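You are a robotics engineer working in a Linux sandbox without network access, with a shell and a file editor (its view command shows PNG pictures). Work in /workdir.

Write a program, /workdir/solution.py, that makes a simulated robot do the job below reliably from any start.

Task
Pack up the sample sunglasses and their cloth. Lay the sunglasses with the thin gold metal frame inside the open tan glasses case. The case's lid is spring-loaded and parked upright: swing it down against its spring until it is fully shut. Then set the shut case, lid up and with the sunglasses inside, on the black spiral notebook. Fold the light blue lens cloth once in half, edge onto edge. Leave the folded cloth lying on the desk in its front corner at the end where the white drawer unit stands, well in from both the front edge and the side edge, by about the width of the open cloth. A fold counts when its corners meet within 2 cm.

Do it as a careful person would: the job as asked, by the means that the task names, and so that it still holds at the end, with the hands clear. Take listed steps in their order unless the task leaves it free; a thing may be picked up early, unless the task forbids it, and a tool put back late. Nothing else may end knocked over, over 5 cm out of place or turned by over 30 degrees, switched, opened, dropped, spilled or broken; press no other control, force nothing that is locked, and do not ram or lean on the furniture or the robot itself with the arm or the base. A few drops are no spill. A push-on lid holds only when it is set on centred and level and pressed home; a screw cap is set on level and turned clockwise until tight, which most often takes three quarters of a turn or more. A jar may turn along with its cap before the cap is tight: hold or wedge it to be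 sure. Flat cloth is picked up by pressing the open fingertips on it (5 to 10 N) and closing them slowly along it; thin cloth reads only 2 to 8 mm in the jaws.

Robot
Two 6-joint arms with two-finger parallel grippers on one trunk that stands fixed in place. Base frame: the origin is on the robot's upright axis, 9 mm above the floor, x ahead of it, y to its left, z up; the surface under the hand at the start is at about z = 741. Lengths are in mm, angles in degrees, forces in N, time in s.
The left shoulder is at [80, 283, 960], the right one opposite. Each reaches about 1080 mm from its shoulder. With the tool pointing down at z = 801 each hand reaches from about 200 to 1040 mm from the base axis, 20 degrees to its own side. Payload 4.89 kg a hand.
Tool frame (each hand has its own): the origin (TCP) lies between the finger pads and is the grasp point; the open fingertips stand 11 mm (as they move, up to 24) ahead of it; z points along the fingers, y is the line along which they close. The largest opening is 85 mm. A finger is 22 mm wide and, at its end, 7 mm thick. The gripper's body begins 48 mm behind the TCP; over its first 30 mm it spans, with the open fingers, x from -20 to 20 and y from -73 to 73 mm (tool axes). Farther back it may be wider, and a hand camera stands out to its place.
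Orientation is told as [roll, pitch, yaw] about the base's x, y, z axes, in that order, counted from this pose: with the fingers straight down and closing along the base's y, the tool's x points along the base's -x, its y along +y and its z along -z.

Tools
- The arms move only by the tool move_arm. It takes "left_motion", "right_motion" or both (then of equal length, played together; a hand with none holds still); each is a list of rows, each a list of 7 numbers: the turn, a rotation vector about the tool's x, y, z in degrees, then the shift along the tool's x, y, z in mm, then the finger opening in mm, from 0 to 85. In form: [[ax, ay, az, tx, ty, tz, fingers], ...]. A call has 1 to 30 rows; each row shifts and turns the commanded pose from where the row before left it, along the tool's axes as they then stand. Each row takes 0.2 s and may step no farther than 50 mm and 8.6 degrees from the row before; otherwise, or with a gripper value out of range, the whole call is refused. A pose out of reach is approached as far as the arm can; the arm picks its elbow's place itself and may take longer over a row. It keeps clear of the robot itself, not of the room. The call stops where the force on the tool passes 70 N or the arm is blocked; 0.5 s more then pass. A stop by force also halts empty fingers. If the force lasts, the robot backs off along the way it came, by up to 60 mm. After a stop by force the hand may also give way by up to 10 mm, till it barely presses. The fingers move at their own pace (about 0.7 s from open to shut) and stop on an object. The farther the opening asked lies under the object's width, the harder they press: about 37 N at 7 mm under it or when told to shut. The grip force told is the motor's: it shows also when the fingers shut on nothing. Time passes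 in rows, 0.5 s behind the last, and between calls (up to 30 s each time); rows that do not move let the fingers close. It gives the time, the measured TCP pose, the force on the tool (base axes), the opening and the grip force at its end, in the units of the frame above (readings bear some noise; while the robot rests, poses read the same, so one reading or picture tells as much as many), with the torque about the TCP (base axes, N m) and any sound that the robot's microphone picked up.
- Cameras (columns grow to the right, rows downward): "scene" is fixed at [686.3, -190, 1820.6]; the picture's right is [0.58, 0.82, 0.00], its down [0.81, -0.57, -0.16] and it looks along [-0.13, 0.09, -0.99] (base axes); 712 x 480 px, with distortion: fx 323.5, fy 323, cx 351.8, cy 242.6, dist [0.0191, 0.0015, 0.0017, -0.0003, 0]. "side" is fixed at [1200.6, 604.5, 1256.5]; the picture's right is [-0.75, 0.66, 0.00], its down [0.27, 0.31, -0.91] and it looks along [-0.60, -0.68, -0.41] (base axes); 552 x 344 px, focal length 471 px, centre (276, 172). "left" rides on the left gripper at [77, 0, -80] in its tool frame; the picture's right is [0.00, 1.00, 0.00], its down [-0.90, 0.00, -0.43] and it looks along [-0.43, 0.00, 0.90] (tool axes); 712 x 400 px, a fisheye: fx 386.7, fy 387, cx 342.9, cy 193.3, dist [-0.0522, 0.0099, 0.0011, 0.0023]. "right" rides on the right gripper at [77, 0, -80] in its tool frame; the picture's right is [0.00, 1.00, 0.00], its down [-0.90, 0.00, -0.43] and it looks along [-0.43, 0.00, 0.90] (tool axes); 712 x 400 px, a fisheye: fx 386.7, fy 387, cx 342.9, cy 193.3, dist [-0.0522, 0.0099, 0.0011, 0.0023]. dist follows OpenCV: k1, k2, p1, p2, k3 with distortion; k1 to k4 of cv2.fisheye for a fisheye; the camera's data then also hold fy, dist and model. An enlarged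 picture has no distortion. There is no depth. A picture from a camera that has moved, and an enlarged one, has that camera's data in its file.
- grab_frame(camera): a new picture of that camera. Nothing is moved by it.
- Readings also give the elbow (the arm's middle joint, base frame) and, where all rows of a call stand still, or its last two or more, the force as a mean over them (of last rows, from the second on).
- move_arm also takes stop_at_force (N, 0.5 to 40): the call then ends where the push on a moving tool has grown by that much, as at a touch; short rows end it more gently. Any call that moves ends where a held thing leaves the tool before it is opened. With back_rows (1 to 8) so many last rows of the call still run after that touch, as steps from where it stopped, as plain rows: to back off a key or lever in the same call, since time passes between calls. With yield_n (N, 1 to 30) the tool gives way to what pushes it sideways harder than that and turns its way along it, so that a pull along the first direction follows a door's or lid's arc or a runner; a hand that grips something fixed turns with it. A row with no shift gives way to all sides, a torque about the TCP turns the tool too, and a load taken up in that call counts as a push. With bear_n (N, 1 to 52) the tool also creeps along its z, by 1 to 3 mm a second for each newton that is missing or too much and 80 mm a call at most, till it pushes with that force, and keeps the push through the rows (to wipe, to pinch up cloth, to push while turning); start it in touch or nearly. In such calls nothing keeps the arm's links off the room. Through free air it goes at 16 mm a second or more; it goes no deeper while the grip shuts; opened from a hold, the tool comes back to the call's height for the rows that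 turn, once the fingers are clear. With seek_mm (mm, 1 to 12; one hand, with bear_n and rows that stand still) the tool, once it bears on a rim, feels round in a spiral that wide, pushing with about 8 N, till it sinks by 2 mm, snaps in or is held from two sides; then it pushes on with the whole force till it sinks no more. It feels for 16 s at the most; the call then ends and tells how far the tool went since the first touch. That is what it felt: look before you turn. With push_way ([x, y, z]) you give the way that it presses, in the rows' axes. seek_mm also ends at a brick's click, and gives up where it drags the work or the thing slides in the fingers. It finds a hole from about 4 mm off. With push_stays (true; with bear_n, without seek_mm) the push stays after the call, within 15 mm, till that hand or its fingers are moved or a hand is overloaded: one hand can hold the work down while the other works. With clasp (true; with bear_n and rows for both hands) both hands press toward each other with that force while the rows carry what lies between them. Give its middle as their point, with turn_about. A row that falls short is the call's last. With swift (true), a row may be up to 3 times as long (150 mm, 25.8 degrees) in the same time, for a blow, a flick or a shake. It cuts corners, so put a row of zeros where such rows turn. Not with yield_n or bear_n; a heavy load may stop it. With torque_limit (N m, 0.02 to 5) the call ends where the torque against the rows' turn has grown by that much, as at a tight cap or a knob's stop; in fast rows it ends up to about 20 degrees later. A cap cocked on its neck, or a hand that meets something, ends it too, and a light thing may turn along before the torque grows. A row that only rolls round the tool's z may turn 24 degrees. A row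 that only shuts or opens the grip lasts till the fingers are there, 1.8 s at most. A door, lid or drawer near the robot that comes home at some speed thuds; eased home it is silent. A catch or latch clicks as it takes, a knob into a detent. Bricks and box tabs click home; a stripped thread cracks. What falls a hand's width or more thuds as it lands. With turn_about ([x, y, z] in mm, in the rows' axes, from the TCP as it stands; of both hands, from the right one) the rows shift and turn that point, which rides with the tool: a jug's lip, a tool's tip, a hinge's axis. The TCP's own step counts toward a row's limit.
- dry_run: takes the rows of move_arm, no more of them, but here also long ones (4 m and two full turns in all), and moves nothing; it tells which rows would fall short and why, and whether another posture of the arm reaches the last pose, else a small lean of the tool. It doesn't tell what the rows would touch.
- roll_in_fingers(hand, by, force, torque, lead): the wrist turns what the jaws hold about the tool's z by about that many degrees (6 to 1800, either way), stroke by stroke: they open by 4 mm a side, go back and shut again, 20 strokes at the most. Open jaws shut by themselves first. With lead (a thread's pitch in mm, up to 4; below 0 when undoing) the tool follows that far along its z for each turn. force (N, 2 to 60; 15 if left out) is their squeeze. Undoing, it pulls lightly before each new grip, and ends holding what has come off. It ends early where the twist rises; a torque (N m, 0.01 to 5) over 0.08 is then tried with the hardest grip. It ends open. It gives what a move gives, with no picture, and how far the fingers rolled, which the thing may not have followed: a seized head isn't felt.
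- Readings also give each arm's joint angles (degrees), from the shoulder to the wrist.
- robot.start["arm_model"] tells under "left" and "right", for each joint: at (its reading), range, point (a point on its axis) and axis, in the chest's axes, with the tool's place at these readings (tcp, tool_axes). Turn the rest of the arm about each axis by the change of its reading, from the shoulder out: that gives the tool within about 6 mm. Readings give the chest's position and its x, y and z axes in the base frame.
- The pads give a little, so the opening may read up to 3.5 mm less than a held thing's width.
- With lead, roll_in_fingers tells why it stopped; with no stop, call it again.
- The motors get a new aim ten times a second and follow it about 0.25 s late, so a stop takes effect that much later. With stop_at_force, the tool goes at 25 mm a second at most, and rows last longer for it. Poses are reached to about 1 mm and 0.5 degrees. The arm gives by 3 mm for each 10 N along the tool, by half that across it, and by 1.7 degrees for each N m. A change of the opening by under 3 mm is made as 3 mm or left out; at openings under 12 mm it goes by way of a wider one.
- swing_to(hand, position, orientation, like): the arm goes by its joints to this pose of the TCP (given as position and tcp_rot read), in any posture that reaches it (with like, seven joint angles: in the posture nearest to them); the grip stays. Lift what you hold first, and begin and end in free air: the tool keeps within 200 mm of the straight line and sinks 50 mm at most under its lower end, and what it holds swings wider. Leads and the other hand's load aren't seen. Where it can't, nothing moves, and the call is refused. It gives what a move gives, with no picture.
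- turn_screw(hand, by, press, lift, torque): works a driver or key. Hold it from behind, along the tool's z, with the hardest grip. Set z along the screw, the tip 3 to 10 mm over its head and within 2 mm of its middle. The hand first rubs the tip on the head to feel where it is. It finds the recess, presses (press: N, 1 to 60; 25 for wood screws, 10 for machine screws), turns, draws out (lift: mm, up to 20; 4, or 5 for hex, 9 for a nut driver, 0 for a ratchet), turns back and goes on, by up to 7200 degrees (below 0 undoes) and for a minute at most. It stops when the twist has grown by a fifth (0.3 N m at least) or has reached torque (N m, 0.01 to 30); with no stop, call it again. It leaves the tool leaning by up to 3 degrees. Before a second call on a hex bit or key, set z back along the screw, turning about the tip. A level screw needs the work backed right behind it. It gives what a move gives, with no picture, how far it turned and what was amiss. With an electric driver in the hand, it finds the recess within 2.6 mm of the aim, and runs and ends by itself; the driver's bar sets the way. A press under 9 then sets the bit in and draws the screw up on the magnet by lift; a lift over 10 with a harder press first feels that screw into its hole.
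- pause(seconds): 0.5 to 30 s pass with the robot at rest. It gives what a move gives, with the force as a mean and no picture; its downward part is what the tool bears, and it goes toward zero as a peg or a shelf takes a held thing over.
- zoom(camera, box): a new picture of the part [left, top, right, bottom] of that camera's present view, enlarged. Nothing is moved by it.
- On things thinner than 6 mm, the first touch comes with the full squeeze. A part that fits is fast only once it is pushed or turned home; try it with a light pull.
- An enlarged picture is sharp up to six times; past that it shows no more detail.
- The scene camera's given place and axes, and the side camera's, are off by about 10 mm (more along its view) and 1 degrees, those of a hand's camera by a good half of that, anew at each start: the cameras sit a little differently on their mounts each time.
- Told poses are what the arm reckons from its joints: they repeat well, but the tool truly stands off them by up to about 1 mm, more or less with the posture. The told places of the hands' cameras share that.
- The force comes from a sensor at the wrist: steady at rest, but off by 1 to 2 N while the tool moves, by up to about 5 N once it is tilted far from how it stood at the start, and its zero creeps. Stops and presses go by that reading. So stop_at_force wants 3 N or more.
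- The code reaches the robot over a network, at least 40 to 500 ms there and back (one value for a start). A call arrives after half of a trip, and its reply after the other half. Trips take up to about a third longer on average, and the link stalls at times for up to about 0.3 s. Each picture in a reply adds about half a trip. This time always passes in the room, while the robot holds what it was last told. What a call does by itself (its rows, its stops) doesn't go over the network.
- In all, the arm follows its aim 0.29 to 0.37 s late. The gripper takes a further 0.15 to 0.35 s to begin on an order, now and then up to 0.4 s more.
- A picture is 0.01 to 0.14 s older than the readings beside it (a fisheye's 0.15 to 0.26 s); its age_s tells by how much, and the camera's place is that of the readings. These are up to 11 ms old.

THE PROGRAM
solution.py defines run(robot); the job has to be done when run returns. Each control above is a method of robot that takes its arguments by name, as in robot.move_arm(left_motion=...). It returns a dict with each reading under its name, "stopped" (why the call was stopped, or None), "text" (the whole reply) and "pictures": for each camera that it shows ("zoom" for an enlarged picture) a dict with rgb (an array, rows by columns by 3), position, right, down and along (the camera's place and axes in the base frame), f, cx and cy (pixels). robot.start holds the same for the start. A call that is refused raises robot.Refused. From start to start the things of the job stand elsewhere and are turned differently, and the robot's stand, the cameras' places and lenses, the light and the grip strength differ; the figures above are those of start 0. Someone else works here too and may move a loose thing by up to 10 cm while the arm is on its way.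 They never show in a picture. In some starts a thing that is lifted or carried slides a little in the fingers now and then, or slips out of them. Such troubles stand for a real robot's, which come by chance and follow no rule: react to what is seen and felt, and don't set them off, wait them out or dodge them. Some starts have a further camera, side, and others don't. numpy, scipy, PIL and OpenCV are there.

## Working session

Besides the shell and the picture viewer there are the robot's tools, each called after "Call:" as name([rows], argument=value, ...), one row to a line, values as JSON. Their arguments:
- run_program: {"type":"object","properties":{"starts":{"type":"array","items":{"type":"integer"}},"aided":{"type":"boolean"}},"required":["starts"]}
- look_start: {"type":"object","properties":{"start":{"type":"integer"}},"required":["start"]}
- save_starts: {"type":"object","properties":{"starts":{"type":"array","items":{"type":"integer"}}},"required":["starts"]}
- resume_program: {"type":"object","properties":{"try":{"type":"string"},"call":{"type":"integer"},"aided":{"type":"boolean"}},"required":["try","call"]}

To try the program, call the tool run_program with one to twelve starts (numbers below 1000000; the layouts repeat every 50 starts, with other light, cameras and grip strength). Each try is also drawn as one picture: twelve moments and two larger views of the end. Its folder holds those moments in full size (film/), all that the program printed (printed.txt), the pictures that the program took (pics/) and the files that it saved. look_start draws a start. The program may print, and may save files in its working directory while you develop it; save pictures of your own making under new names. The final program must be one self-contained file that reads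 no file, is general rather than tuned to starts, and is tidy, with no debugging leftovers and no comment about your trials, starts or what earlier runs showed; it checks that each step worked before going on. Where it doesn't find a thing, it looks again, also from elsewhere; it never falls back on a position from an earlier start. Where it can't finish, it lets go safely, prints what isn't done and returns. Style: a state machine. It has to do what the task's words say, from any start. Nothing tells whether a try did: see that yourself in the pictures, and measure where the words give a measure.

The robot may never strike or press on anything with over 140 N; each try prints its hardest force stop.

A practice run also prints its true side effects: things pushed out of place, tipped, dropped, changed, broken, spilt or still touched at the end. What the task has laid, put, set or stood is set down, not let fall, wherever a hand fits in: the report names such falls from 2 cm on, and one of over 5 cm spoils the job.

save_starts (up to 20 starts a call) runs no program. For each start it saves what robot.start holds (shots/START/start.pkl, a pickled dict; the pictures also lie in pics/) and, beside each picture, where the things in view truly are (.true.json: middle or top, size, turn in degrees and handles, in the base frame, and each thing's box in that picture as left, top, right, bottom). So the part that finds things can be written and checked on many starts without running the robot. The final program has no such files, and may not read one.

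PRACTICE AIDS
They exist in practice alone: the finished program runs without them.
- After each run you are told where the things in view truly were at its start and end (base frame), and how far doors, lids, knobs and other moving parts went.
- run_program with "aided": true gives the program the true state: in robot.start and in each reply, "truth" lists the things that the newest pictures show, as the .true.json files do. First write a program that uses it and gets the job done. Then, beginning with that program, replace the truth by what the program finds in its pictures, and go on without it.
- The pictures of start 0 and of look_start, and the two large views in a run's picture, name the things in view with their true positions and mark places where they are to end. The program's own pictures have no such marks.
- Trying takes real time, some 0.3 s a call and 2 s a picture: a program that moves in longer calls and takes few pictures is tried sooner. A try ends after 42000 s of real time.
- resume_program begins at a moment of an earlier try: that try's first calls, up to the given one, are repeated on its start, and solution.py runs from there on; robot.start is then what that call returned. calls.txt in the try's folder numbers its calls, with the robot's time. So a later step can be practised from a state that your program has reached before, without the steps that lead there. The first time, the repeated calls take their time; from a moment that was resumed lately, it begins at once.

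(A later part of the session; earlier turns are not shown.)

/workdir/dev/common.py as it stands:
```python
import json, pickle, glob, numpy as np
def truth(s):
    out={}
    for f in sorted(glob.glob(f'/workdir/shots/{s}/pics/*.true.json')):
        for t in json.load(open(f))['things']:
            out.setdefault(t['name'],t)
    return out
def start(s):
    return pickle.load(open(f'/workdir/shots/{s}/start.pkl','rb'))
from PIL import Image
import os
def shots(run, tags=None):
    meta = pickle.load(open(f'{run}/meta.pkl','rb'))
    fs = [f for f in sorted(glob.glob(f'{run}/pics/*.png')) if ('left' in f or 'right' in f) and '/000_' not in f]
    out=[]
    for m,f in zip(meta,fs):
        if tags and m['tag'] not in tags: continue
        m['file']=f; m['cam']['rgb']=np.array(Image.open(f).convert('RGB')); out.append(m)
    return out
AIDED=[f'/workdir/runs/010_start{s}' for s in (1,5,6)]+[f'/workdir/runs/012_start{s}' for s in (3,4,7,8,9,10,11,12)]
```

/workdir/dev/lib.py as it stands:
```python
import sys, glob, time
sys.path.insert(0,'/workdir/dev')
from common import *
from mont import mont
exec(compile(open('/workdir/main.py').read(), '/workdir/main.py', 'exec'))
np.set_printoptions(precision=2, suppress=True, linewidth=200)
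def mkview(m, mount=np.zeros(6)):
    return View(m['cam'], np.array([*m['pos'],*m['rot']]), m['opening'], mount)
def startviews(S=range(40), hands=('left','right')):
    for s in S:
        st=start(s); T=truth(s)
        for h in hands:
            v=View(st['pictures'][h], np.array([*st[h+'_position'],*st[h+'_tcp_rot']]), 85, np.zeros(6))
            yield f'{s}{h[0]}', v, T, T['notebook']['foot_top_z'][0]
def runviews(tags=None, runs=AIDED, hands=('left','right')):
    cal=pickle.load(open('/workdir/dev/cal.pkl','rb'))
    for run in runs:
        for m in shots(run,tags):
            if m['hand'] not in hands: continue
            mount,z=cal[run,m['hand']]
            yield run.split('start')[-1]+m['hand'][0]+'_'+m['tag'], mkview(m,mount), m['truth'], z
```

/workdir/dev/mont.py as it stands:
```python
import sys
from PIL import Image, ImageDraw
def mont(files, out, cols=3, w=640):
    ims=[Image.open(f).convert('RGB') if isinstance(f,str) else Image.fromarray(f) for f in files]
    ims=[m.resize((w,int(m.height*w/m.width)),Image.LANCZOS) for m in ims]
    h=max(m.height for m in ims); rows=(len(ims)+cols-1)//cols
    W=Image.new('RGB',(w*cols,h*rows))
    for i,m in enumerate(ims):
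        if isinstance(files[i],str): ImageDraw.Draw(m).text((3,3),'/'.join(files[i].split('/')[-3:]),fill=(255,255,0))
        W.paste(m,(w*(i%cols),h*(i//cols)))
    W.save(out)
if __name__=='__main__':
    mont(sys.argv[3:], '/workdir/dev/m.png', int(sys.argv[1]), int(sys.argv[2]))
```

Call:
run_program(starts=[13,14,20,25,26,36,8,34], aided=true)

```text
start 13: the program ran to its end; ended at 218 s after 96 calls; force stops 0; side effects: none; picture: runs/015_start13/film.png
truly, at the start (base frame, mm): gold sunglasses middle [385.0, 271.0, 765.0], turned -159.0 degrees; tan case top [564.0, 285.0, 751.0], turned -128.0 degrees; tan case lid middle [612.0, 247.0, 807.0], turned to 100.0 degrees (shut 0.0, open 100.0); tan glasses case middle [564.0, 285.0, 760.0], turned -128.0 degrees; notebook middle [509.0, 15.0, 755.0], turned -97.0 degrees; lens cloth middle [495.0, -217.0, 749.0], its own corners [[419.0, -142.0, 749.0], [421.0, -292.0, 749.0], [571.0, -291.0, 749.0], [569.0, -141.0, 749.0]], 100% lying open; desk right corner top [495.0, -222.0, 749.0], turned -94.0 degrees; caliper slide middle [695.0, -166.0, 752.0], slid to 0.0 (shut 0.0, open 150.0); caliper middle [688.0, -233.0, 751.0], turned -94.0 degrees; eraser middle [705.0, -60.0, 755.0], turned -24.0 degrees; black felt pen cap middle [770.0, 85.0, 755.0], turned -124.0 degrees; black felt pen middle [936.0, 421.0, 754.0], turned -52.0 degrees; sunglasses sketch middle [929.0, 524.0, 749.0], its own corners [[758.0, 566.0, 749.0], [845.0, 369.0, 749.0], [1101.0, 481.0, 749.0], [1014.0, 679.0, 749.0]], 100% lying open
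truly, at the end (base frame, mm): gold sunglasses middle [509.0, 10.0, 780.0], turned 174.0 degrees; tan case top [509.0, 14.0, 764.0], turned 173.0 degrees; tan case lid middle [509.0, 14.0, 799.0], turned to -0.0 degrees (shut 0.0, open 100.0); tan glasses case middle [509.0, 14.0, 773.0], turned 173.0 degrees; notebook middle [509.0, 15.0, 755.0], turned -97.0 degrees; lens cloth middle [478.0, -217.0, 751.0], its own corners [[516.0, -146.0, 749.0], [514.0, -288.0, 749.0], [514.0, -293.0, 749.0], [516.0, -143.0, 749.0]], 53% lying open; desk right corner top [495.0, -222.0, 749.0], turned -94.0 degrees; caliper middle [688.0, -233.0, 751.0], turned -94.0 degrees; caliper slide middle [695.0, -166.0, 752.0], slid to 0.0 (shut 0.0, open 150.0); gold sunglasses inner arm middle [521.0, -3.0, 772.0], turned to -0.0 degrees (shut 0.0, open 86.0); gold sunglasses outer arm middle [496.0, -3.0, 767.0], turned to 1.3 degrees (shut 0.0, open 86.0); eraser middle [705.0, -60.0, 755.0], turned -24.0 degrees; black felt pen cap middle [770.0, 85.0, 755.0], turned -124.0 degrees
truly, parts that move: tan case lid turns from 0 (shut) to 100 (open) degrees: 100 at the start, -0 to 100 on the way, -0 at the end; caliper slide slides from 0 (shut) to 150 (open) mm: 0 at the start, 0 to 0 on the way, 0 at the end; gold sunglasses inner arm turns from 0 (shut) to 86 (open) degrees: -0 at the start, -0 to -0 on the way, -0 at the end; gold sunglasses outer arm turns from 0 (shut) to 86 (open) degrees: 1.2 at the start, 1.2 to 1.8 on the way, 1.3 at the end; ruler roller turns from 0 (shut) to 360 (open) degrees: 0.1 at the start, 0.1 to 0.1 on the way, 0.1 at the end

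start 14: the program ran to its end; ended at 197 s after 103 calls; force stops 0; side effects: none; picture: runs/015_start14/film.png
truly, at the start (base frame, mm): gold sunglasses middle [397.0, 98.0, 764.0], turned 38.0 degrees; tan case top [483.0, 417.0, 750.0], turned -134.0 degrees; tan case lid middle [527.0, 374.0, 806.0], turned to 100.0 degrees (shut 0.0, open 100.0); tan glasses case middle [483.0, 417.0, 759.0], turned -134.0 degrees; notebook middle [563.0, 139.0, 754.0], turned -2.0 degrees; lens cloth middle [516.0, -114.0, 748.0], its own corners [[431.0, -50.0, 748.0], [452.0, -199.0, 748.0], [601.0, -177.0, 748.0], [579.0, -29.0, 748.0]], 100% lying open; desk right corner top [516.0, -119.0, 748.0], turned -86.0 degrees; caliper slide middle [707.0, -36.0, 751.0], slid to 0.0 (shut 0.0, open 150.0); eraser middle [703.0, 71.0, 754.0], turned -16.0 degrees; caliper middle [709.0, -103.0, 750.0], turned -86.0 degrees; gold sunglasses inner arm middle [379.0, 99.0, 755.0], turned to -0.0 degrees (shut 0.0, open 86.0); gold sunglasses outer arm middle [398.0, 116.0, 751.0], turned to 1.2 degrees (shut 0.0, open 86.0); black felt pen cap middle [747.0, 222.0, 755.0], turned -116.0 degrees
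truly, at the end (base frame, mm): gold sunglasses middle [572.0, 136.0, 780.0], turned 91.0 degrees; tan case top [567.0, 136.0, 763.0], turned -92.0 degrees; tan case lid middle [567.0, 136.0, 798.0], turned to -0.0 degrees (shut 0.0, open 100.0); tan glasses case middle [567.0, 136.0, 772.0], turned -92.0 degrees; notebook middle [563.0, 139.0, 754.0], turned -2.0 degrees; lens cloth middle [497.0, -116.0, 750.0], its own corners [[526.0, -42.0, 748.0], [541.0, -182.0, 749.0], [541.0, -187.0, 748.0], [525.0, -38.0, 748.0]], 53% lying open; desk right corner top [516.0, -119.0, 748.0], turned -86.0 degrees; caliper middle [709.0, -103.0, 750.0], turned -86.0 degrees; caliper slide middle [707.0, -36.0, 751.0], slid to 0.0 (shut 0.0, open 150.0); gold sunglasses inner arm middle [561.0, 123.0, 771.0], turned to -0.0 degrees (shut 0.0, open 86.0); eraser middle [703.0, 71.0, 754.0], turned -16.0 degrees; gold sunglasses outer arm middle [558.0, 148.0, 766.0], turned to 1.3 degrees (shut 0.0, open 86.0); black felt pen cap middle [747.0, 222.0, 755.0], turned -116.0 degrees
truly, parts that move: tan case lid turns from 0 (shut) to 100 (open) degrees: 100 at the start, -0 to 100 on the way, -0 at the end; caliper slide slides from 0 (shut) to 150 (open) mm: 0 at the start, 0 to 0 on the way, 0 at the end; gold sunglasses inner arm turns from 0 (shut) to 86 (open) degrees: -0 at the start, -0 to -0 on the way, -0 at the end; gold sunglasses outer arm turns from 0 (shut) to 86 (open) degrees: 1.2 at the start, 1.2 to 1.6 on the way, 1.3 at the end; ruler roller turns from 0 (shut) to 360 (open) degrees: 0.1 at the start, 0.1 to 0.1 on the way, 0.1 at the end

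start 20: the program ran to its end; ended at 231 s after 96 calls; force stops 0; side effects: none; picture: runs/015_start20/film.png
truly, at the start (base frame, mm): gold sunglasses middle [548.0, 243.0, 772.0], turned 2.0 degrees; tan case top [475.0, 400.0, 758.0], turned -158.0 degrees; tan case lid middle [498.0, 344.0, 814.0], turned to 100.0 degrees (shut 0.0, open 100.0); tan glasses case middle [475.0, 400.0, 767.0], turned -158.0 degrees; notebook middle [481.0, 58.0, 762.0], turned 135.0 degrees; lens cloth middle [492.0, -190.0, 756.0], its own corners [[415.0, -117.0, 756.0], [419.0, -267.0, 756.0], [569.0, -264.0, 756.0], [565.0, -114.0, 756.0]], 100% lying open; desk right corner top [492.0, -195.0, 756.0], turned -93.0 degrees; eraser middle [700.0, -30.0, 762.0], turned -23.0 degrees; caliper slide middle [692.0, -136.0, 759.0], slid to 0.0 (shut 0.0, open 150.0); caliper middle [686.0, -204.0, 758.0], turned -93.0 degrees; black felt pen cap middle [763.0, 115.0, 762.0], turned -123.0 degrees; gold sunglasses inner arm middle [534.0, 254.0, 763.0], turned to -0.0 degrees (shut 0.0, open 86.0); gold sunglasses outer arm middle [559.0, 257.0, 758.0], turned to 1.2 degrees (shut 0.0, open 86.0)
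truly, at the end (base frame, mm): gold sunglasses middle [484.0, 54.0, 788.0], turned 47.0 degrees; tan case top [480.0, 57.0, 771.0], turned -135.0 degrees; tan case lid middle [480.0, 57.0, 806.0], turned to -0.0 degrees (shut 0.0, open 100.0); tan glasses case middle [480.0, 57.0, 780.0], turned -135.0 degrees; notebook middle [481.0, 58.0, 762.0], turned 135.0 degrees; lens cloth middle [475.0, -191.0, 758.0], its own corners [[512.0, -120.0, 757.0], [512.0, -262.0, 757.0], [512.0, -266.0, 756.0], [512.0, -116.0, 756.0]], 52% lying open; desk right corner top [492.0, -195.0, 756.0], turned -93.0 degrees; caliper middle [686.0, -204.0, 758.0], turned -93.0 degrees; caliper slide middle [692.0, -136.0, 759.0], slid to 0.0 (shut 0.0, open 150.0); eraser middle [700.0, -30.0, 762.0], turned -23.0 degrees; gold sunglasses inner arm middle [467.0, 52.0, 779.0], turned to -0.0 degrees (shut 0.0, open 86.0); gold sunglasses outer arm middle [482.0, 72.0, 774.0], turned to 1.3 degrees (shut 0.0, open 86.0); black felt pen cap middle [763.0, 115.0, 762.0], turned -123.0 degrees
truly, parts that move: tan case lid turns from 0 (shut) to 100 (open) degrees: 100 at the start, -0 to 100 on the way, -0 at the end; caliper slide slides from 0 (shut) to 150 (open) mm: 0 at the start, 0 to 0 on the way, 0 at the end; gold sunglasses inner arm turns from 0 (shut) to 86 (open) degrees: -0 at the start, -0 to -0 on the way, -0 at the end; gold sunglasses outer arm turns from 0 (shut) to 86 (open) degrees: 1.2 at the start, 1.2 to 1.5 on the way, 1.3 at the end; ruler roller turns from 0 (shut) to 360 (open) degrees: 0.1 at the start, 0.1 to 0.1 on the way, 0.1 at the end

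start 25: the program ran to its end; ended at 189 s after 90 calls; force stops 0; side effects: none; picture: runs/015_start25/film.png
truly, at the start (base frame, mm): gold sunglasses middle [492.0, 150.0, 766.0], turned -179.0 degrees; tan case top [357.0, 286.0, 753.0], turned -162.0 degrees; tan case lid middle [376.0, 228.0, 808.0], turned to 100.0 degrees (shut 0.0, open 100.0); tan glasses case middle [357.0, 286.0, 761.0], turned -162.0 degrees; notebook middle [398.0, 28.0, 757.0], turned -93.0 degrees; lens cloth middle [463.0, -158.0, 750.0], its own corners [[385.0, -86.0, 750.0], [392.0, -236.0, 750.0], [541.0, -229.0, 750.0], [534.0, -79.0, 750.0]], 100% lying open; desk right corner top [463.0, -163.0, 750.0], turned -91.0 degrees; caliper slide middle [661.0, -99.0, 753.0], slid to 0.0 (shut 0.0, open 150.0); caliper middle [657.0, -166.0, 753.0], turned -91.0 degrees; eraser middle [667.0, 8.0, 756.0], turned -21.0 degrees; gold sunglasses inner arm middle [505.0, 139.0, 758.0], turned to -0.0 degrees (shut 0.0, open 86.0); gold sunglasses outer arm middle [480.0, 136.0, 753.0], turned to 1.2 degrees (shut 0.0, open 86.0); black felt pen cap middle [726.0, 154.0, 757.0], turned -122.0 degrees
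truly, at the end (base frame, mm): gold sunglasses middle [398.0, 25.0, 782.0], turned 173.0 degrees; tan case top [395.0, 27.0, 766.0], turned 177.0 degrees; tan case lid middle [395.0, 27.0, 800.0], turned to -0.0 degrees (shut 0.0, open 100.0); tan glasses case middle [395.0, 27.0, 774.0], turned 177.0 degrees; notebook middle [398.0, 28.0, 757.0], turned -93.0 degrees; lens cloth middle [463.0, -158.0, 750.0], its own corners [[385.0, -86.0, 750.0], [392.0, -236.0, 750.0], [541.0, -229.0, 750.0], [534.0, -79.0, 750.0]], 100% lying open; desk right corner top [463.0, -163.0, 750.0], turned -91.0 degrees; gold sunglasses inner arm middle [409.0, 12.0, 773.0], turned to -0.0 degrees (shut 0.0, open 86.0); gold sunglasses outer arm middle [384.0, 13.0, 768.0], turned to 1.3 degrees (shut 0.0, open 86.0); eraser middle [667.0, 8.0, 756.0], turned -21.0 degrees; caliper slide middle [661.0, -99.0, 753.0], slid to 0.0 (shut 0.0, open 150.0); caliper middle [657.0, -166.0, 753.0], turned -91.0 degrees; black felt pen cap middle [726.0, 154.0, 757.0], turned -122.0 degrees
truly, parts that move: tan case lid turns from 0 (shut) to 100 (open) degrees: 100 at the start, -0 to 100 on the way, -0 at the end; caliper slide slides from 0 (shut) to 150 (open) mm: 0 at the start, 0 to 0 on the way, 0 at the end; gold sunglasses inner arm turns from 0 (shut) to 86 (open) degrees: -0 at the start, -0 to 0.2 on the way, -0 at the end; gold sunglasses outer arm turns from 0 (shut) to 86 (open) degrees: 1.2 at the start, 1.2 to 1.7 on the way, 1.3 at the end; ruler roller turns from 0 (shut) to 360 (open) degrees: 0.1 at the start, 0.1 to 0.1 on the way, 0.1 at the end; glass cleaner spray trigger turns from 0 (shut) to 20 (open) degrees: -0 at the start, -0 to -0 on the way, -0 at the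 end
Stopped because the lens cloth is not to be seen. Not done: fold the cloth and leave it in the desk's corner.

start 26: the program ran to its end; ended at 214 s after 97 calls; force stops 0; side effects: none; picture: runs/015_start26/film.png
truly, at the start (base frame, mm): gold sunglasses middle [314.0, 75.0, 772.0], turned 84.0 degrees; tan case top [528.0, 420.0, 759.0], turned -120.0 degrees; tan case lid middle [581.0, 390.0, 814.0], turned to 100.0 degrees (shut 0.0, open 100.0); tan glasses case middle [528.0, 420.0, 767.0], turned -120.0 degrees; notebook middle [437.0, 56.0, 763.0], turned 0.0 degrees; lens cloth middle [463.0, -166.0, 756.0], its own corners [[382.0, -97.0, 756.0], [394.0, -246.0, 756.0], [544.0, -235.0, 757.0], [532.0, -85.0, 756.0]], 100% lying open; desk right corner top [463.0, -171.0, 756.0], turned -89.0 degrees; caliper slide middle [659.0, -100.0, 759.0], slid to 0.0 (shut 0.0, open 150.0); eraser middle [662.0, 6.0, 762.0], turned -19.0 degrees; caliper middle [657.0, -168.0, 759.0], turned -89.0 degrees; black felt pen cap middle [716.0, 155.0, 763.0], turned -120.0 degrees; gold sunglasses inner arm middle [301.0, 63.0, 764.0], turned to -0.0 degrees (shut 0.0, open 86.0); gold sunglasses outer arm middle [301.0, 88.0, 759.0], turned to 1.2 degrees (shut 0.0, open 86.0)
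truly, at the end (base frame, mm): gold sunglasses middle [445.0, 51.0, 788.0], turned 96.0 degrees; tan case top [439.0, 52.0, 772.0], turned -91.0 degrees; tan case lid middle [439.0, 52.0, 806.0], turned to -0.0 degrees (shut 0.0, open 100.0); tan glasses case middle [439.0, 52.0, 780.0], turned -91.0 degrees; notebook middle [437.0, 56.0, 763.0], turned 0.0 degrees; lens cloth middle [447.0, -168.0, 758.0], its own corners [[475.0, -93.0, 757.0], [491.0, -233.0, 756.0], [490.0, -240.0, 757.0], [475.0, -90.0, 756.0]], 52% lying open; desk right corner top [463.0, -171.0, 756.0], turned -89.0 degrees; caliper middle [657.0, -168.0, 759.0], turned -89.0 degrees; caliper slide middle [659.0, -100.0, 759.0], slid to 0.0 (shut 0.0, open 150.0); eraser middle [662.0, 6.0, 762.0], turned -19.0 degrees; black felt pen cap middle [716.0, 155.0, 763.0], turned -120.0 degrees
truly, parts that move: tan case lid turns from 0 (shut) to 100 (open) degrees: 100 at the start, -0 to 100 on the way, -0 at the end; caliper slide slides from 0 (shut) to 150 (open) mm: 0 at the start, 0 to 0 on the way, 0 at the end; gold sunglasses inner arm turns from 0 (shut) to 86 (open) degrees: -0 at the start, -0 to -0 on the way, -0 at the end; gold sunglasses outer arm turns from 0 (shut) to 86 (open) degrees: 1.2 at the start, 1.2 to 1.6 on the way, 1.3 at the end; ruler roller turns from 0 (shut) to 360 (open) degrees: 0.1 at the start, 0.1 to 0.1 on the way, 0.1 at the end

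start 36: the program ran to its end; ended at 182 s after 96 calls; force stops 0; side effects: none; picture: runs/015_start36/film.png
truly, at the start (base frame, mm): gold sunglasses middle [501.0, 256.0, 768.0], turned 83.0 degrees; tan case top [491.0, 419.0, 754.0], turned -159.0 degrees; tan case lid middle [512.0, 362.0, 810.0], turned to 100.0 degrees (shut 0.0, open 100.0); tan glasses case middle [491.0, 419.0, 763.0], turned -159.0 degrees; notebook middle [470.0, 53.0, 758.0], turned 79.0 degrees; lens cloth middle [458.0, -189.0, 752.0], its own corners [[375.0, -123.0, 752.0], [391.0, -272.0, 752.0], [540.0, -255.0, 752.0], [524.0, -106.0, 752.0]], 100% lying open; desk right corner top [458.0, -194.0, 752.0], turned -88.0 degrees; eraser middle [651.0, -11.0, 758.0], turned -18.0 degrees; caliper slide middle [652.0, -118.0, 755.0], slid to 0.0 (shut 0.0, open 150.0); caliper middle [652.0, -185.0, 754.0], turned -88.0 degrees; gold sunglasses outer arm middle [489.0, 270.0, 754.0], turned to 1.2 degrees (shut 0.0, open 86.0); gold sunglasses inner arm middle [488.0, 245.0, 759.0], turned to -0.0 degrees (shut 0.0, open 86.0); black felt pen cap middle [700.0, 139.0, 758.0], turned -118.0 degrees; black felt pen middle [832.0, 490.0, 757.0], turned -46.0 degrees
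truly, at the end (base frame, mm): gold sunglasses middle [470.0, 52.0, 783.0], turned -10.0 degrees; tan case top [469.0, 54.0, 767.0], turned 169.0 degrees; tan case lid middle [469.0, 54.0, 802.0], turned to -0.0 degrees (shut 0.0, open 100.0); tan glasses case middle [469.0, 54.0, 776.0], turned 169.0 degrees; notebook middle [470.0, 53.0, 758.0], turned 79.0 degrees; lens cloth middle [442.0, -191.0, 754.0], its own corners [[471.0, -115.0, 752.0], [486.0, -258.0, 752.0], [487.0, -261.0, 752.0], [470.0, -112.0, 752.0]], 53% lying open; desk right corner top [458.0, -194.0, 752.0], turned -88.0 degrees; caliper middle [652.0, -185.0, 754.0], turned -88.0 degrees; caliper slide middle [652.0, -118.0, 755.0], slid to 0.0 (shut 0.0, open 150.0); eraser middle [651.0, -11.0, 758.0], turned -18.0 degrees; black felt pen cap middle [700.0, 139.0, 758.0], turned -118.0 degrees
truly, parts that move: tan case lid turns from 0 (shut) to 100 (open) degrees: 100 at the start, -0 to 100 on the way, -0 at the end; caliper slide slides from 0 (shut) to 150 (open) mm: 0 at the start, 0 to 0 on the way, 0 at the end; gold sunglasses outer arm turns from 0 (shut) to 86 (open) degrees: 1.2 at the start, 1.2 to 1.5 on the way, 1.3 at the end; gold sunglasses inner arm turns from 0 (shut) to 86 (open) degrees: -0 at the start, -0 to -0 on the way, -0 at the end; ruler roller turns from 0 (shut) to 360 (open) degrees: 0.1 at the start, 0.1 to 0.1 on the way, 0.1 at the end

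start 8: the program ran to its end; ended at 186 s after 96 calls; force stops 0; side effects: none; picture: runs/015_start8/film.png
truly, at the start (base frame, mm): gold sunglasses middle [400.0, 497.0, 771.0], turned 150.0 degrees; tan case top [531.0, 216.0, 758.0], turned -122.0 degrees; tan case lid middle [583.0, 183.0, 814.0], turned to 100.0 degrees (shut 0.0, open 100.0); tan glasses case middle [531.0, 216.0, 766.0], turned -122.0 degrees; notebook middle [393.0, 7.0, 762.0], turned -83.0 degrees; lens cloth middle [503.0, -178.0, 756.0], its own corners [[421.0, -111.0, 756.0], [435.0, -260.0, 756.0], [584.0, -246.0, 756.0], [570.0, -96.0, 756.0]], 100% lying open; desk right corner top [503.0, -183.0, 755.0], turned -88.0 degrees; gold sunglasses inner arm middle [405.0, 480.0, 763.0], turned to -0.0 degrees (shut 0.0, open 86.0); gold sunglasses outer arm middle [382.0, 491.0, 758.0], turned to 1.2 degrees (shut 0.0, open 86.0); caliper slide middle [698.0, -109.0, 758.0], slid to 0.0 (shut 0.0, open 150.0); eraser middle [698.0, -3.0, 762.0], turned -18.0 degrees; caliper middle [697.0, -177.0, 758.0], turned -88.0 degrees; black felt pen cap middle [750.0, 147.0, 762.0], turned -119.0 degrees
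truly, at the end (base frame, mm): gold sunglasses middle [393.0, 1.0, 787.0], turned -174.0 degrees; tan case top [392.0, 6.0, 771.0], turned -173.0 degrees; tan case lid middle [392.0, 6.0, 805.0], turned to -0.0 degrees (shut 0.0, open 100.0); tan glasses case middle [392.0, 6.0, 779.0], turned -173.0 degrees; notebook middle [393.0, 7.0, 762.0], turned -83.0 degrees; lens cloth middle [488.0, -181.0, 757.0], its own corners [[516.0, -105.0, 756.0], [532.0, -247.0, 756.0], [533.0, -251.0, 756.0], [515.0, -102.0, 756.0]], 53% lying open; desk right corner top [503.0, -183.0, 755.0], turned -88.0 degrees; caliper middle [697.0, -177.0, 758.0], turned -88.0 degrees; caliper slide middle [698.0, -109.0, 758.0], slid to 0.0 (shut 0.0, open 150.0); gold sunglasses inner arm middle [407.0, -8.0, 778.0], turned to -0.0 degrees (shut 0.0, open 86.0); gold sunglasses outer arm middle [383.0, -14.0, 773.0], turned to 1.3 degrees (shut 0.0, open 86.0); eraser middle [698.0, -3.0, 762.0], turned -18.0 degrees; black felt pen cap middle [750.0, 147.0, 762.0], turned -119.0 degrees
truly, parts that move: tan case lid turns from 0 (shut) to 100 (open) degrees: 100 at the start, -0 to 100 on the way, -0 at the end; gold sunglasses inner arm turns from 0 (shut) to 86 (open) degrees: -0 at the start, -0 to 0.1 on the way, -0 at the end; gold sunglasses outer arm turns from 0 (shut) to 86 (open) degrees: 1.2 at the start, 1.2 to 1.7 on the way, 1.3 at the end; caliper slide slides from 0 (shut) to 150 (open) mm: 0 at the start, 0 to 0 on the way, 0 at the end; ruler roller turns from 0 (shut) to 360 (open) degrees: 0.1 at the start, 0.1 to 0.1 on the way, 0.1 at the end

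start 34: the program ran to its end; ended at 123 s after 54 calls; force stops 0; side effects: none; picture: runs/015_start34/film.png
truly, at the start (base frame, mm): gold sunglasses middle [348.0, 376.0, 768.0], turned -121.0 degrees; tan case top [528.0, 498.0, 754.0], turned -137.0 degrees; tan case lid middle [569.0, 453.0, 810.0], turned to 100.0 degrees (shut 0.0, open 100.0); tan glasses case middle [528.0, 498.0, 762.0], turned -137.0 degrees; notebook middle [476.0, 107.0, 758.0], turned -81.0 degrees; lens cloth middle [539.0, -106.0, 752.0], its own corners [[453.0, -44.0, 752.0], [477.0, -192.0, 752.0], [625.0, -167.0, 752.0], [600.0, -19.0, 752.0]], 100% lying open; desk right corner top [539.0, -111.0, 752.0], turned -85.0 degrees; gold sunglasses inner arm middle [364.0, 382.0, 759.0], turned to -0.0 degrees (shut 0.0, open 86.0); gold sunglasses outer arm middle [353.0, 359.0, 754.0], turned to 1.2 degrees (shut 0.0, open 86.0); eraser middle [722.0, 83.0, 758.0], turned -15.0 degrees; caliper slide middle [729.0, -24.0, 755.0], slid to 0.0 (shut 0.0, open 150.0); caliper middle [732.0, -91.0, 754.0], turned -85.0 degrees; black felt pen cap middle [763.0, 235.0, 758.0], turned -115.0 degrees
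truly, at the end (base frame, mm): gold sunglasses middle [521.0, 484.0, 772.0], turned -140.0 degrees; tan case top [528.0, 498.0, 754.0], turned -137.0 degrees; tan case lid middle [569.0, 453.0, 810.0], turned to 100.0 degrees (shut 0.0, open 100.0); tan glasses case middle [528.0, 498.0, 762.0], turned -137.0 degrees; notebook middle [476.0, 107.0, 758.0], turned -81.0 degrees; lens cloth middle [539.0, -106.0, 752.0], its own corners [[453.0, -44.0, 752.0], [477.0, -192.0, 752.0], [625.0, -167.0, 752.0], [600.0, -19.0, 752.0]], 100% lying open; desk right corner top [539.0, -111.0, 752.0], turned -85.0 degrees; gold sunglasses inner arm middle [539.0, 482.0, 776.0], turned to -0.0 degrees (shut 0.0, open 86.0); gold sunglasses outer arm middle [523.0, 462.0, 775.0], turned to 1.3 degrees (shut 0.0, open 86.0); black felt pen middle [875.0, 593.0, 757.0], turned -43.0 degrees; sunglasses sketch middle [852.0, 694.0, 752.0], its own corners [[676.0, 709.0, 752.0], [793.0, 527.0, 752.0], [1028.0, 679.0, 752.0], [911.0, 860.0, 752.0]], 100% lying open
truly, parts that move: tan case lid turns from 0 (shut) to 100 (open) degrees: 100 at the start, 100 to 100 on the way, 100 at the end; gold sunglasses inner arm turns from 0 (shut) to 86 (open) degrees: -0 at the start, -0 to -0 on the way, -0 at the end; gold sunglasses outer arm turns from 0 (shut) to 86 (open) degrees: 1.2 at the start, 1.2 to 1.5 on the way, 1.3 at the end; caliper slide slides from 0 (shut) to 150 (open) mm: 0 at the start, 0 to 0 on the way, 0 at the end; ruler roller turns from 0 (shut) to 360 (open) degrees: 0.1 at the start, 0.1 to 0.1 on the way, 0.1 at the end
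Stopped because the gold sunglasses is not to be seen. Not done: lay the sunglasses in the case; shut the lid; set the case on the notebook; fold the cloth and leave it in the desk's corner.
```

```bash
cd /workdir && for d in runs/015_*; do echo $d; grep "END\|STUCK\|corner Spot\|corner None" $d/log.txt | cut -c1-330; grep " cloth (" $d/log.txt | tail -1; done
```

```text
runs/015_start13
   corner Spot(centre=array([ 294.5, -394. ,  749.6]), yaw=np.float64(-3.5), score=np.float32(718.7905)) (array([189.7, 183.9,  -0.6]), -4.0)
END 217.1 {'survey': 1, 'check_open_case': 2, 'take_glasses': 1, 'lay_glasses': 1, 'free_left_hand': 1, 'shut_lid': 1, 'check_shut_case': 2, 'take_case': 1, 'set_case': 1, 'release_case': 1, 'find_corner': 1, 'check_cloth': 2, 'fold_cloth': 1}
   cloth (array([ 478. , -217.8,  749.6]), -0.5, array([ 73.2, 147.4]), np.float64(1.0)) TRUE gaps [ 0. -3.  0.] [0. 5. 0.] top 8
runs/015_start14
   corner Spot(centre=array([ 341.2, -319.8,  748.9]), yaw=np.float64(5.0), score=np.float32(619.56305)) (array([191.6, 184.8,  -0.9]), 4.0)
END 196.2 {'survey': 1, 'check_open_case': 2, 'take_glasses': 1, 'lay_glasses': 1, 'free_left_hand': 1, 'shut_lid': 1, 'check_shut_case': 2, 'take_case': 1, 'set_case': 1, 'release_case': 1, 'find_corner': 1, 'check_cloth': 2, 'fold_cloth': 1}
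   cloth (array([ 496.8, -116.6,  748.9]), 6.6, array([ 74.5, 149.7]), np.float64(0.99)) TRUE gaps [ 1. -4.  0.] [0. 5. 1.] top 9
runs/015_start20
   corner Spot(centre=array([ 293.5, -370.1,  757. ]), yaw=np.float64(-2.5), score=np.float32(698.5077)) (array([190.6, 183.6,  -1. ]), -3.0)
END 229.6 {'survey': 1, 'check_open_case': 2, 'take_glasses': 1, 'lay_glasses': 1, 'free_left_hand': 1, 'shut_lid': 1, 'check_shut_case': 2, 'take_case': 1, 'set_case': 1, 'release_case': 1, 'find_corner': 1, 'check_cloth': 2, 'fold_cloth': 1}
   cloth (array([ 475.5, -191.4,  757. ]), 0.0, array([ 73., 148.]), np.float64(1.0)) TRUE gaps [ 0. -4.  1.] [0. 4. 1.] top 9
runs/015_start25
   corner Spot(centre=array([ 268.2, -345.5,  750.8]), yaw=np.float64(-1.0), score=np.float32(538.71826)) (array([191.6, 185.9,  -0.8]), -1.0)
STUCK the lens cloth is not to be seen
runs/015_start26
   corner Spot(centre=array([ 274.9, -357.2,  756.6]), yaw=np.float64(0.5), score=np.float32(673.9224)) (array([189.7, 184.6,  -0.6]), 1.0)
END 213.6 {'survey': 1, 'check_open_case': 2, 'take_glasses': 1, 'lay_glasses': 1, 'free_left_hand': 1, 'shut_lid': 1, 'check_shut_case': 2, 'take_case': 1, 'set_case': 1, 'release_case': 1, 'find_corner': 1, 'check_cloth': 2, 'fold_cloth': 1}
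   cloth (array([ 444.3, -168.8,  756.6]), 6.2, array([ 74.5, 149.7]), np.float64(0.98)) TRUE gaps [ 0. -3.  1.] [ 1.  7. -1.] top 10
runs/015_start34
STUCK the gold sunglasses is not to be seen
runs/015_start36
   corner Spot(centre=array([ 274.6, -385.3,  753.1]), yaw=np.float64(2.0), score=np.float32(684.128)) (array([190. , 184.8,  -1.1]), 2.0)
END 182.2 {'survey': 1, 'check_open_case': 2, 'take_glasses': 1, 'lay_glasses': 1, 'free_left_hand': 1, 'shut_lid': 1, 'check_shut_case': 2, 'take_case': 1, 'set_case': 1, 'release_case': 1, 'find_corner': 1, 'check_cloth': 2, 'fold_cloth': 1}
   cloth (array([ 441.3, -190.4,  753.1]), 6.4, array([ 74. , 149.5]), np.float64(0.99)) TRUE gaps [ 1. -3.  0.] [-1.  3.  0.] top 8
runs/015_start8
   corner Spot(centre=array([ 319.9, -374.6,  756.1]), yaw=np.float64(2.0), score=np.float32(590.10815)) (array([189.7, 185.1,  -1.1]), 2.0)
END 185.8 {'survey': 1, 'check_open_case': 2, 'take_glasses': 1, 'lay_glasses': 1, 'free_left_hand': 1, 'shut_lid': 1, 'check_shut_case': 2, 'take_case': 1, 'set_case': 1, 'release_case': 1, 'find_corner': 1, 'check_cloth': 2, 'fold_cloth': 1}
   cloth (array([ 487.3, -180.3,  756.1]), 6.7, array([ 73.7, 148.9]), np.float64(0.99)) TRUE gaps [ 1. -3.  0.] [-1.  4.  0.] top 8
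```

```bash
cd /workdir && grep -v "dry" runs/015_start34/log.txt | cut -c1-200 | sed -n '/STATE take_glasses/,$p' | head -60; grep -A8 "STATE check_cloth" runs/015_start25/log.txt | cut -c1-200
cat >> dev/lib.py <<'EOF'
def metaviews(runs, tags=None, hands=('left','right')):
    for run in runs:
        for i,m in enumerate(shots(run)):
            if m['hand'] in hands and (not tags or m['tag'] in tags):
                yield run.split('/')[-1].replace('_start','s')+'#%d'%i+m['hand'][0]+'_'+m['tag'], mkview(m,m['mount']), m['truth'], m['desk']
EOF
cd dev && python3 -c "
from lib import *
a=shots('/workdir/runs/015_start34'); b=shots('/workdir/runs/015_start25')
mont([m['file'] for m in a[10:16]]+[m['file'] for m in b[-5:-2]],'m.png',3,600)"
```

```text
STATE take_glasses desk 750.8 100 
  43.6 l [397.3, 374.6, 971.6] [0.0, 16.9, 0.2] F [0.0, 1.1, 0.3] open 85.1 0.0  
   pic 8
   find gold sunglasses [347.6 376.1 750.8] -120.3 score 0.97 err [ 0.1 -0.4  0.7]
  49.8 l [332.7, 352.3, 903.2] [0.0, 0.0, 59.4] F [0.1, 0.1, 0.0] open 54.5 0.1  
   pic 9
   find gold sunglasses [346.9 375.2 750.8] -120.0 score 0.91 err [ 1.3 -0.5  1. ]
  55.7 l [332.3, 349.4, 817.4] [0.0, 0.0, 59.9] F [-0.5, -0.2, 0.5] open 54.5 0.1 {'stop_at_force': 6} 
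   pic 10
   find gold sunglasses [347.3 374.9 750.8] -120.7 score 0.86 err [ 1.3 -0.   0.3]
  57.9 l [332.5, 350.2, 817.5] [0.0, 0.0, 59.4] F [-0.5, 0.1, 0.2] open 54.5 0.1  
  64.1 l [332.7, 350.2, 771.6] [0.0, 0.0, 59.4] F [-0.1, -0.3, 0.7] open 54.5 0.0 {'stop_at_force': 3} stopped in row 26 (left hand): the force on the tool changed by as muc
   cal (array([-11.6,  -1.1,   2.7,  -0.1,  -0.7,  -0.6]), np.float64(752.4255612173806), 244) true z [751.0, 764.0]
   cal (array([  3.8,  -2.4, -14.1,  -0.4,   0. ,   0.1]), np.float64(752.423990534804), 252) true z [751.0, 764.0]
  67.2 l [332.8, 350.2, 779.1] [0.0, 0.0, 58.9] F [-0.1, 0.2, 0.0] open 54.5 0.1  
  70.5 l [332.8, 350.2, 779.3] [0.0, 0.0, 58.9] F [-0.1, 0.1, -0.2] open 34.5 19.5  
   pic 11
  73.7 l [332.0, 349.9, 815.4] [0.0, 0.0, 58.9] F [0.2, 0.1, -0.2] open 34.5 20.0  
      MOVED gold sunglasses [348. 376. 768.] [348. 376. 804.] -121.0 2 
STATE lay_glasses desk 752.4 100 Hold(yaw=np.float64(59.679832161197965), roll=0, pitch=0, lens=-1, away=-1)
  78.7 l [502.3, 484.6, 817.4] [-9.9, 0.1, 43.0] F [0.6, -0.2, -0.4] open 22.8 0.1  stopped in row 18 (left hand): the held thing left the tool; the comma
      MOVED gold sunglasses [348. 376. 804.] [521. 484. 772.] -140.0 54 
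STATE free_left_hand desk 752.4 100 
  81.1 l [502.2, 484.5, 817.3] [-9.9, 0.0, 43.0] F [0.6, -0.4, 0.0] open 44.4 0.0  
  83.4 l [497.5, 488.5, 851.3] [-9.9, 0.0, 43.0] F [0.5, -0.6, -0.1] open 44.4 0.0  
  85.2 l [492.4, 495.1, 901.4] [-10.0, 0.0, 43.0] F [0.7, -0.4, 0.3] open 44.4 0.1  
STATE check_open_case desk 752.4 100 
  88.2 l [578.5, 497.1, 972.9] [0.0, 17.0, 0.0] F [-0.5, 1.6, 0.4] open 85.1 0.1  
   pic 12
   find open case [528.7 497.1 752.4] -136.7 score 0.97 err [0.1 1.2 0.3]
   find gold sunglasses [521.4 471.2 755.4] 28.8 score 0.40 err [  7.9  10.1 -11.2]
STATE take_glasses desk 752.4 100 
  90.9 l [576.4, 501.1, 973.0] [0.0, 17.0, 0.1] F [-0.1, 0.9, 0.4] open 85.1 0.1  
   pic 13
   find gold sunglasses None
   find gold sunglasses None
   find gold sunglasses None
  94.9 l [460.4, 340.6, 1093.8] [0.0, 17.0, 0.1] F [0.1, 1.3, -0.6] open 85.1 0.0  
   pic 14
   find gold sunglasses None
   find gold sunglasses None
   find gold sunglasses None
  99.2 l [459.5, 89.5, 1092.8] [0.0, 17.1, -0.1] F [-0.1, 1.6, -0.1] open 85.1 0.0  
   pic 15
   find gold sunglasses None
   find gold sunglasses None
   find gold sunglasses None
  104.5 l [460.3, 590.9, 1092.7] [-0.1, 17.1, -0.1] F [-0.1, 1.5, -0.4] open 85.1 0.0  
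   pic 16
   find gold sunglasses None
   find gold sunglasses None
   find gold sunglasses None
  109.2 l [670.5, 339.0, 1093.0] [0.1, 16.8, 0.0] F [-0.5, 1.6, -0.1] open 85.1 0.0  
   pic 17
   find gold sunglasses None
   find gold sunglasses None
   find gold sunglasses None
  113.2 l [670.8, 90.0, 1093.4] [0.2, 16.8, 0.0] F [-0.1, 1.3, 0.3] open 85.1 0.0  
   pic 18
   find gold sunglasses None
STATE check_cloth desk 750.8 100 
  175.3 r [470.2, -189.5, 1091.6] [0.1, 16.7, -0.3] F [-0.2, 0.6, -0.7] open 85.2 0.0  
   pic 23
   cloth None TRUE gaps [-149.   -7.    0.] [-149.   -7.    0.] top 0
  178.6 r [470.9, -400.2, 1090.8] [-0.1, 17.2, 0.1] F [-0.3, 1.8, -1.8] open 85.2 0.1  
   pic 24
   cloth None TRUE gaps [-149.   -7.    0.] [-149.   -7.    0.] top 0
  182.2 r [670.0, -190.0, 1092.7] [0.2, 17.2, 0.2] F [0.5, 0.5, -1.6] open 85.2 0.0  
   pic 25
```

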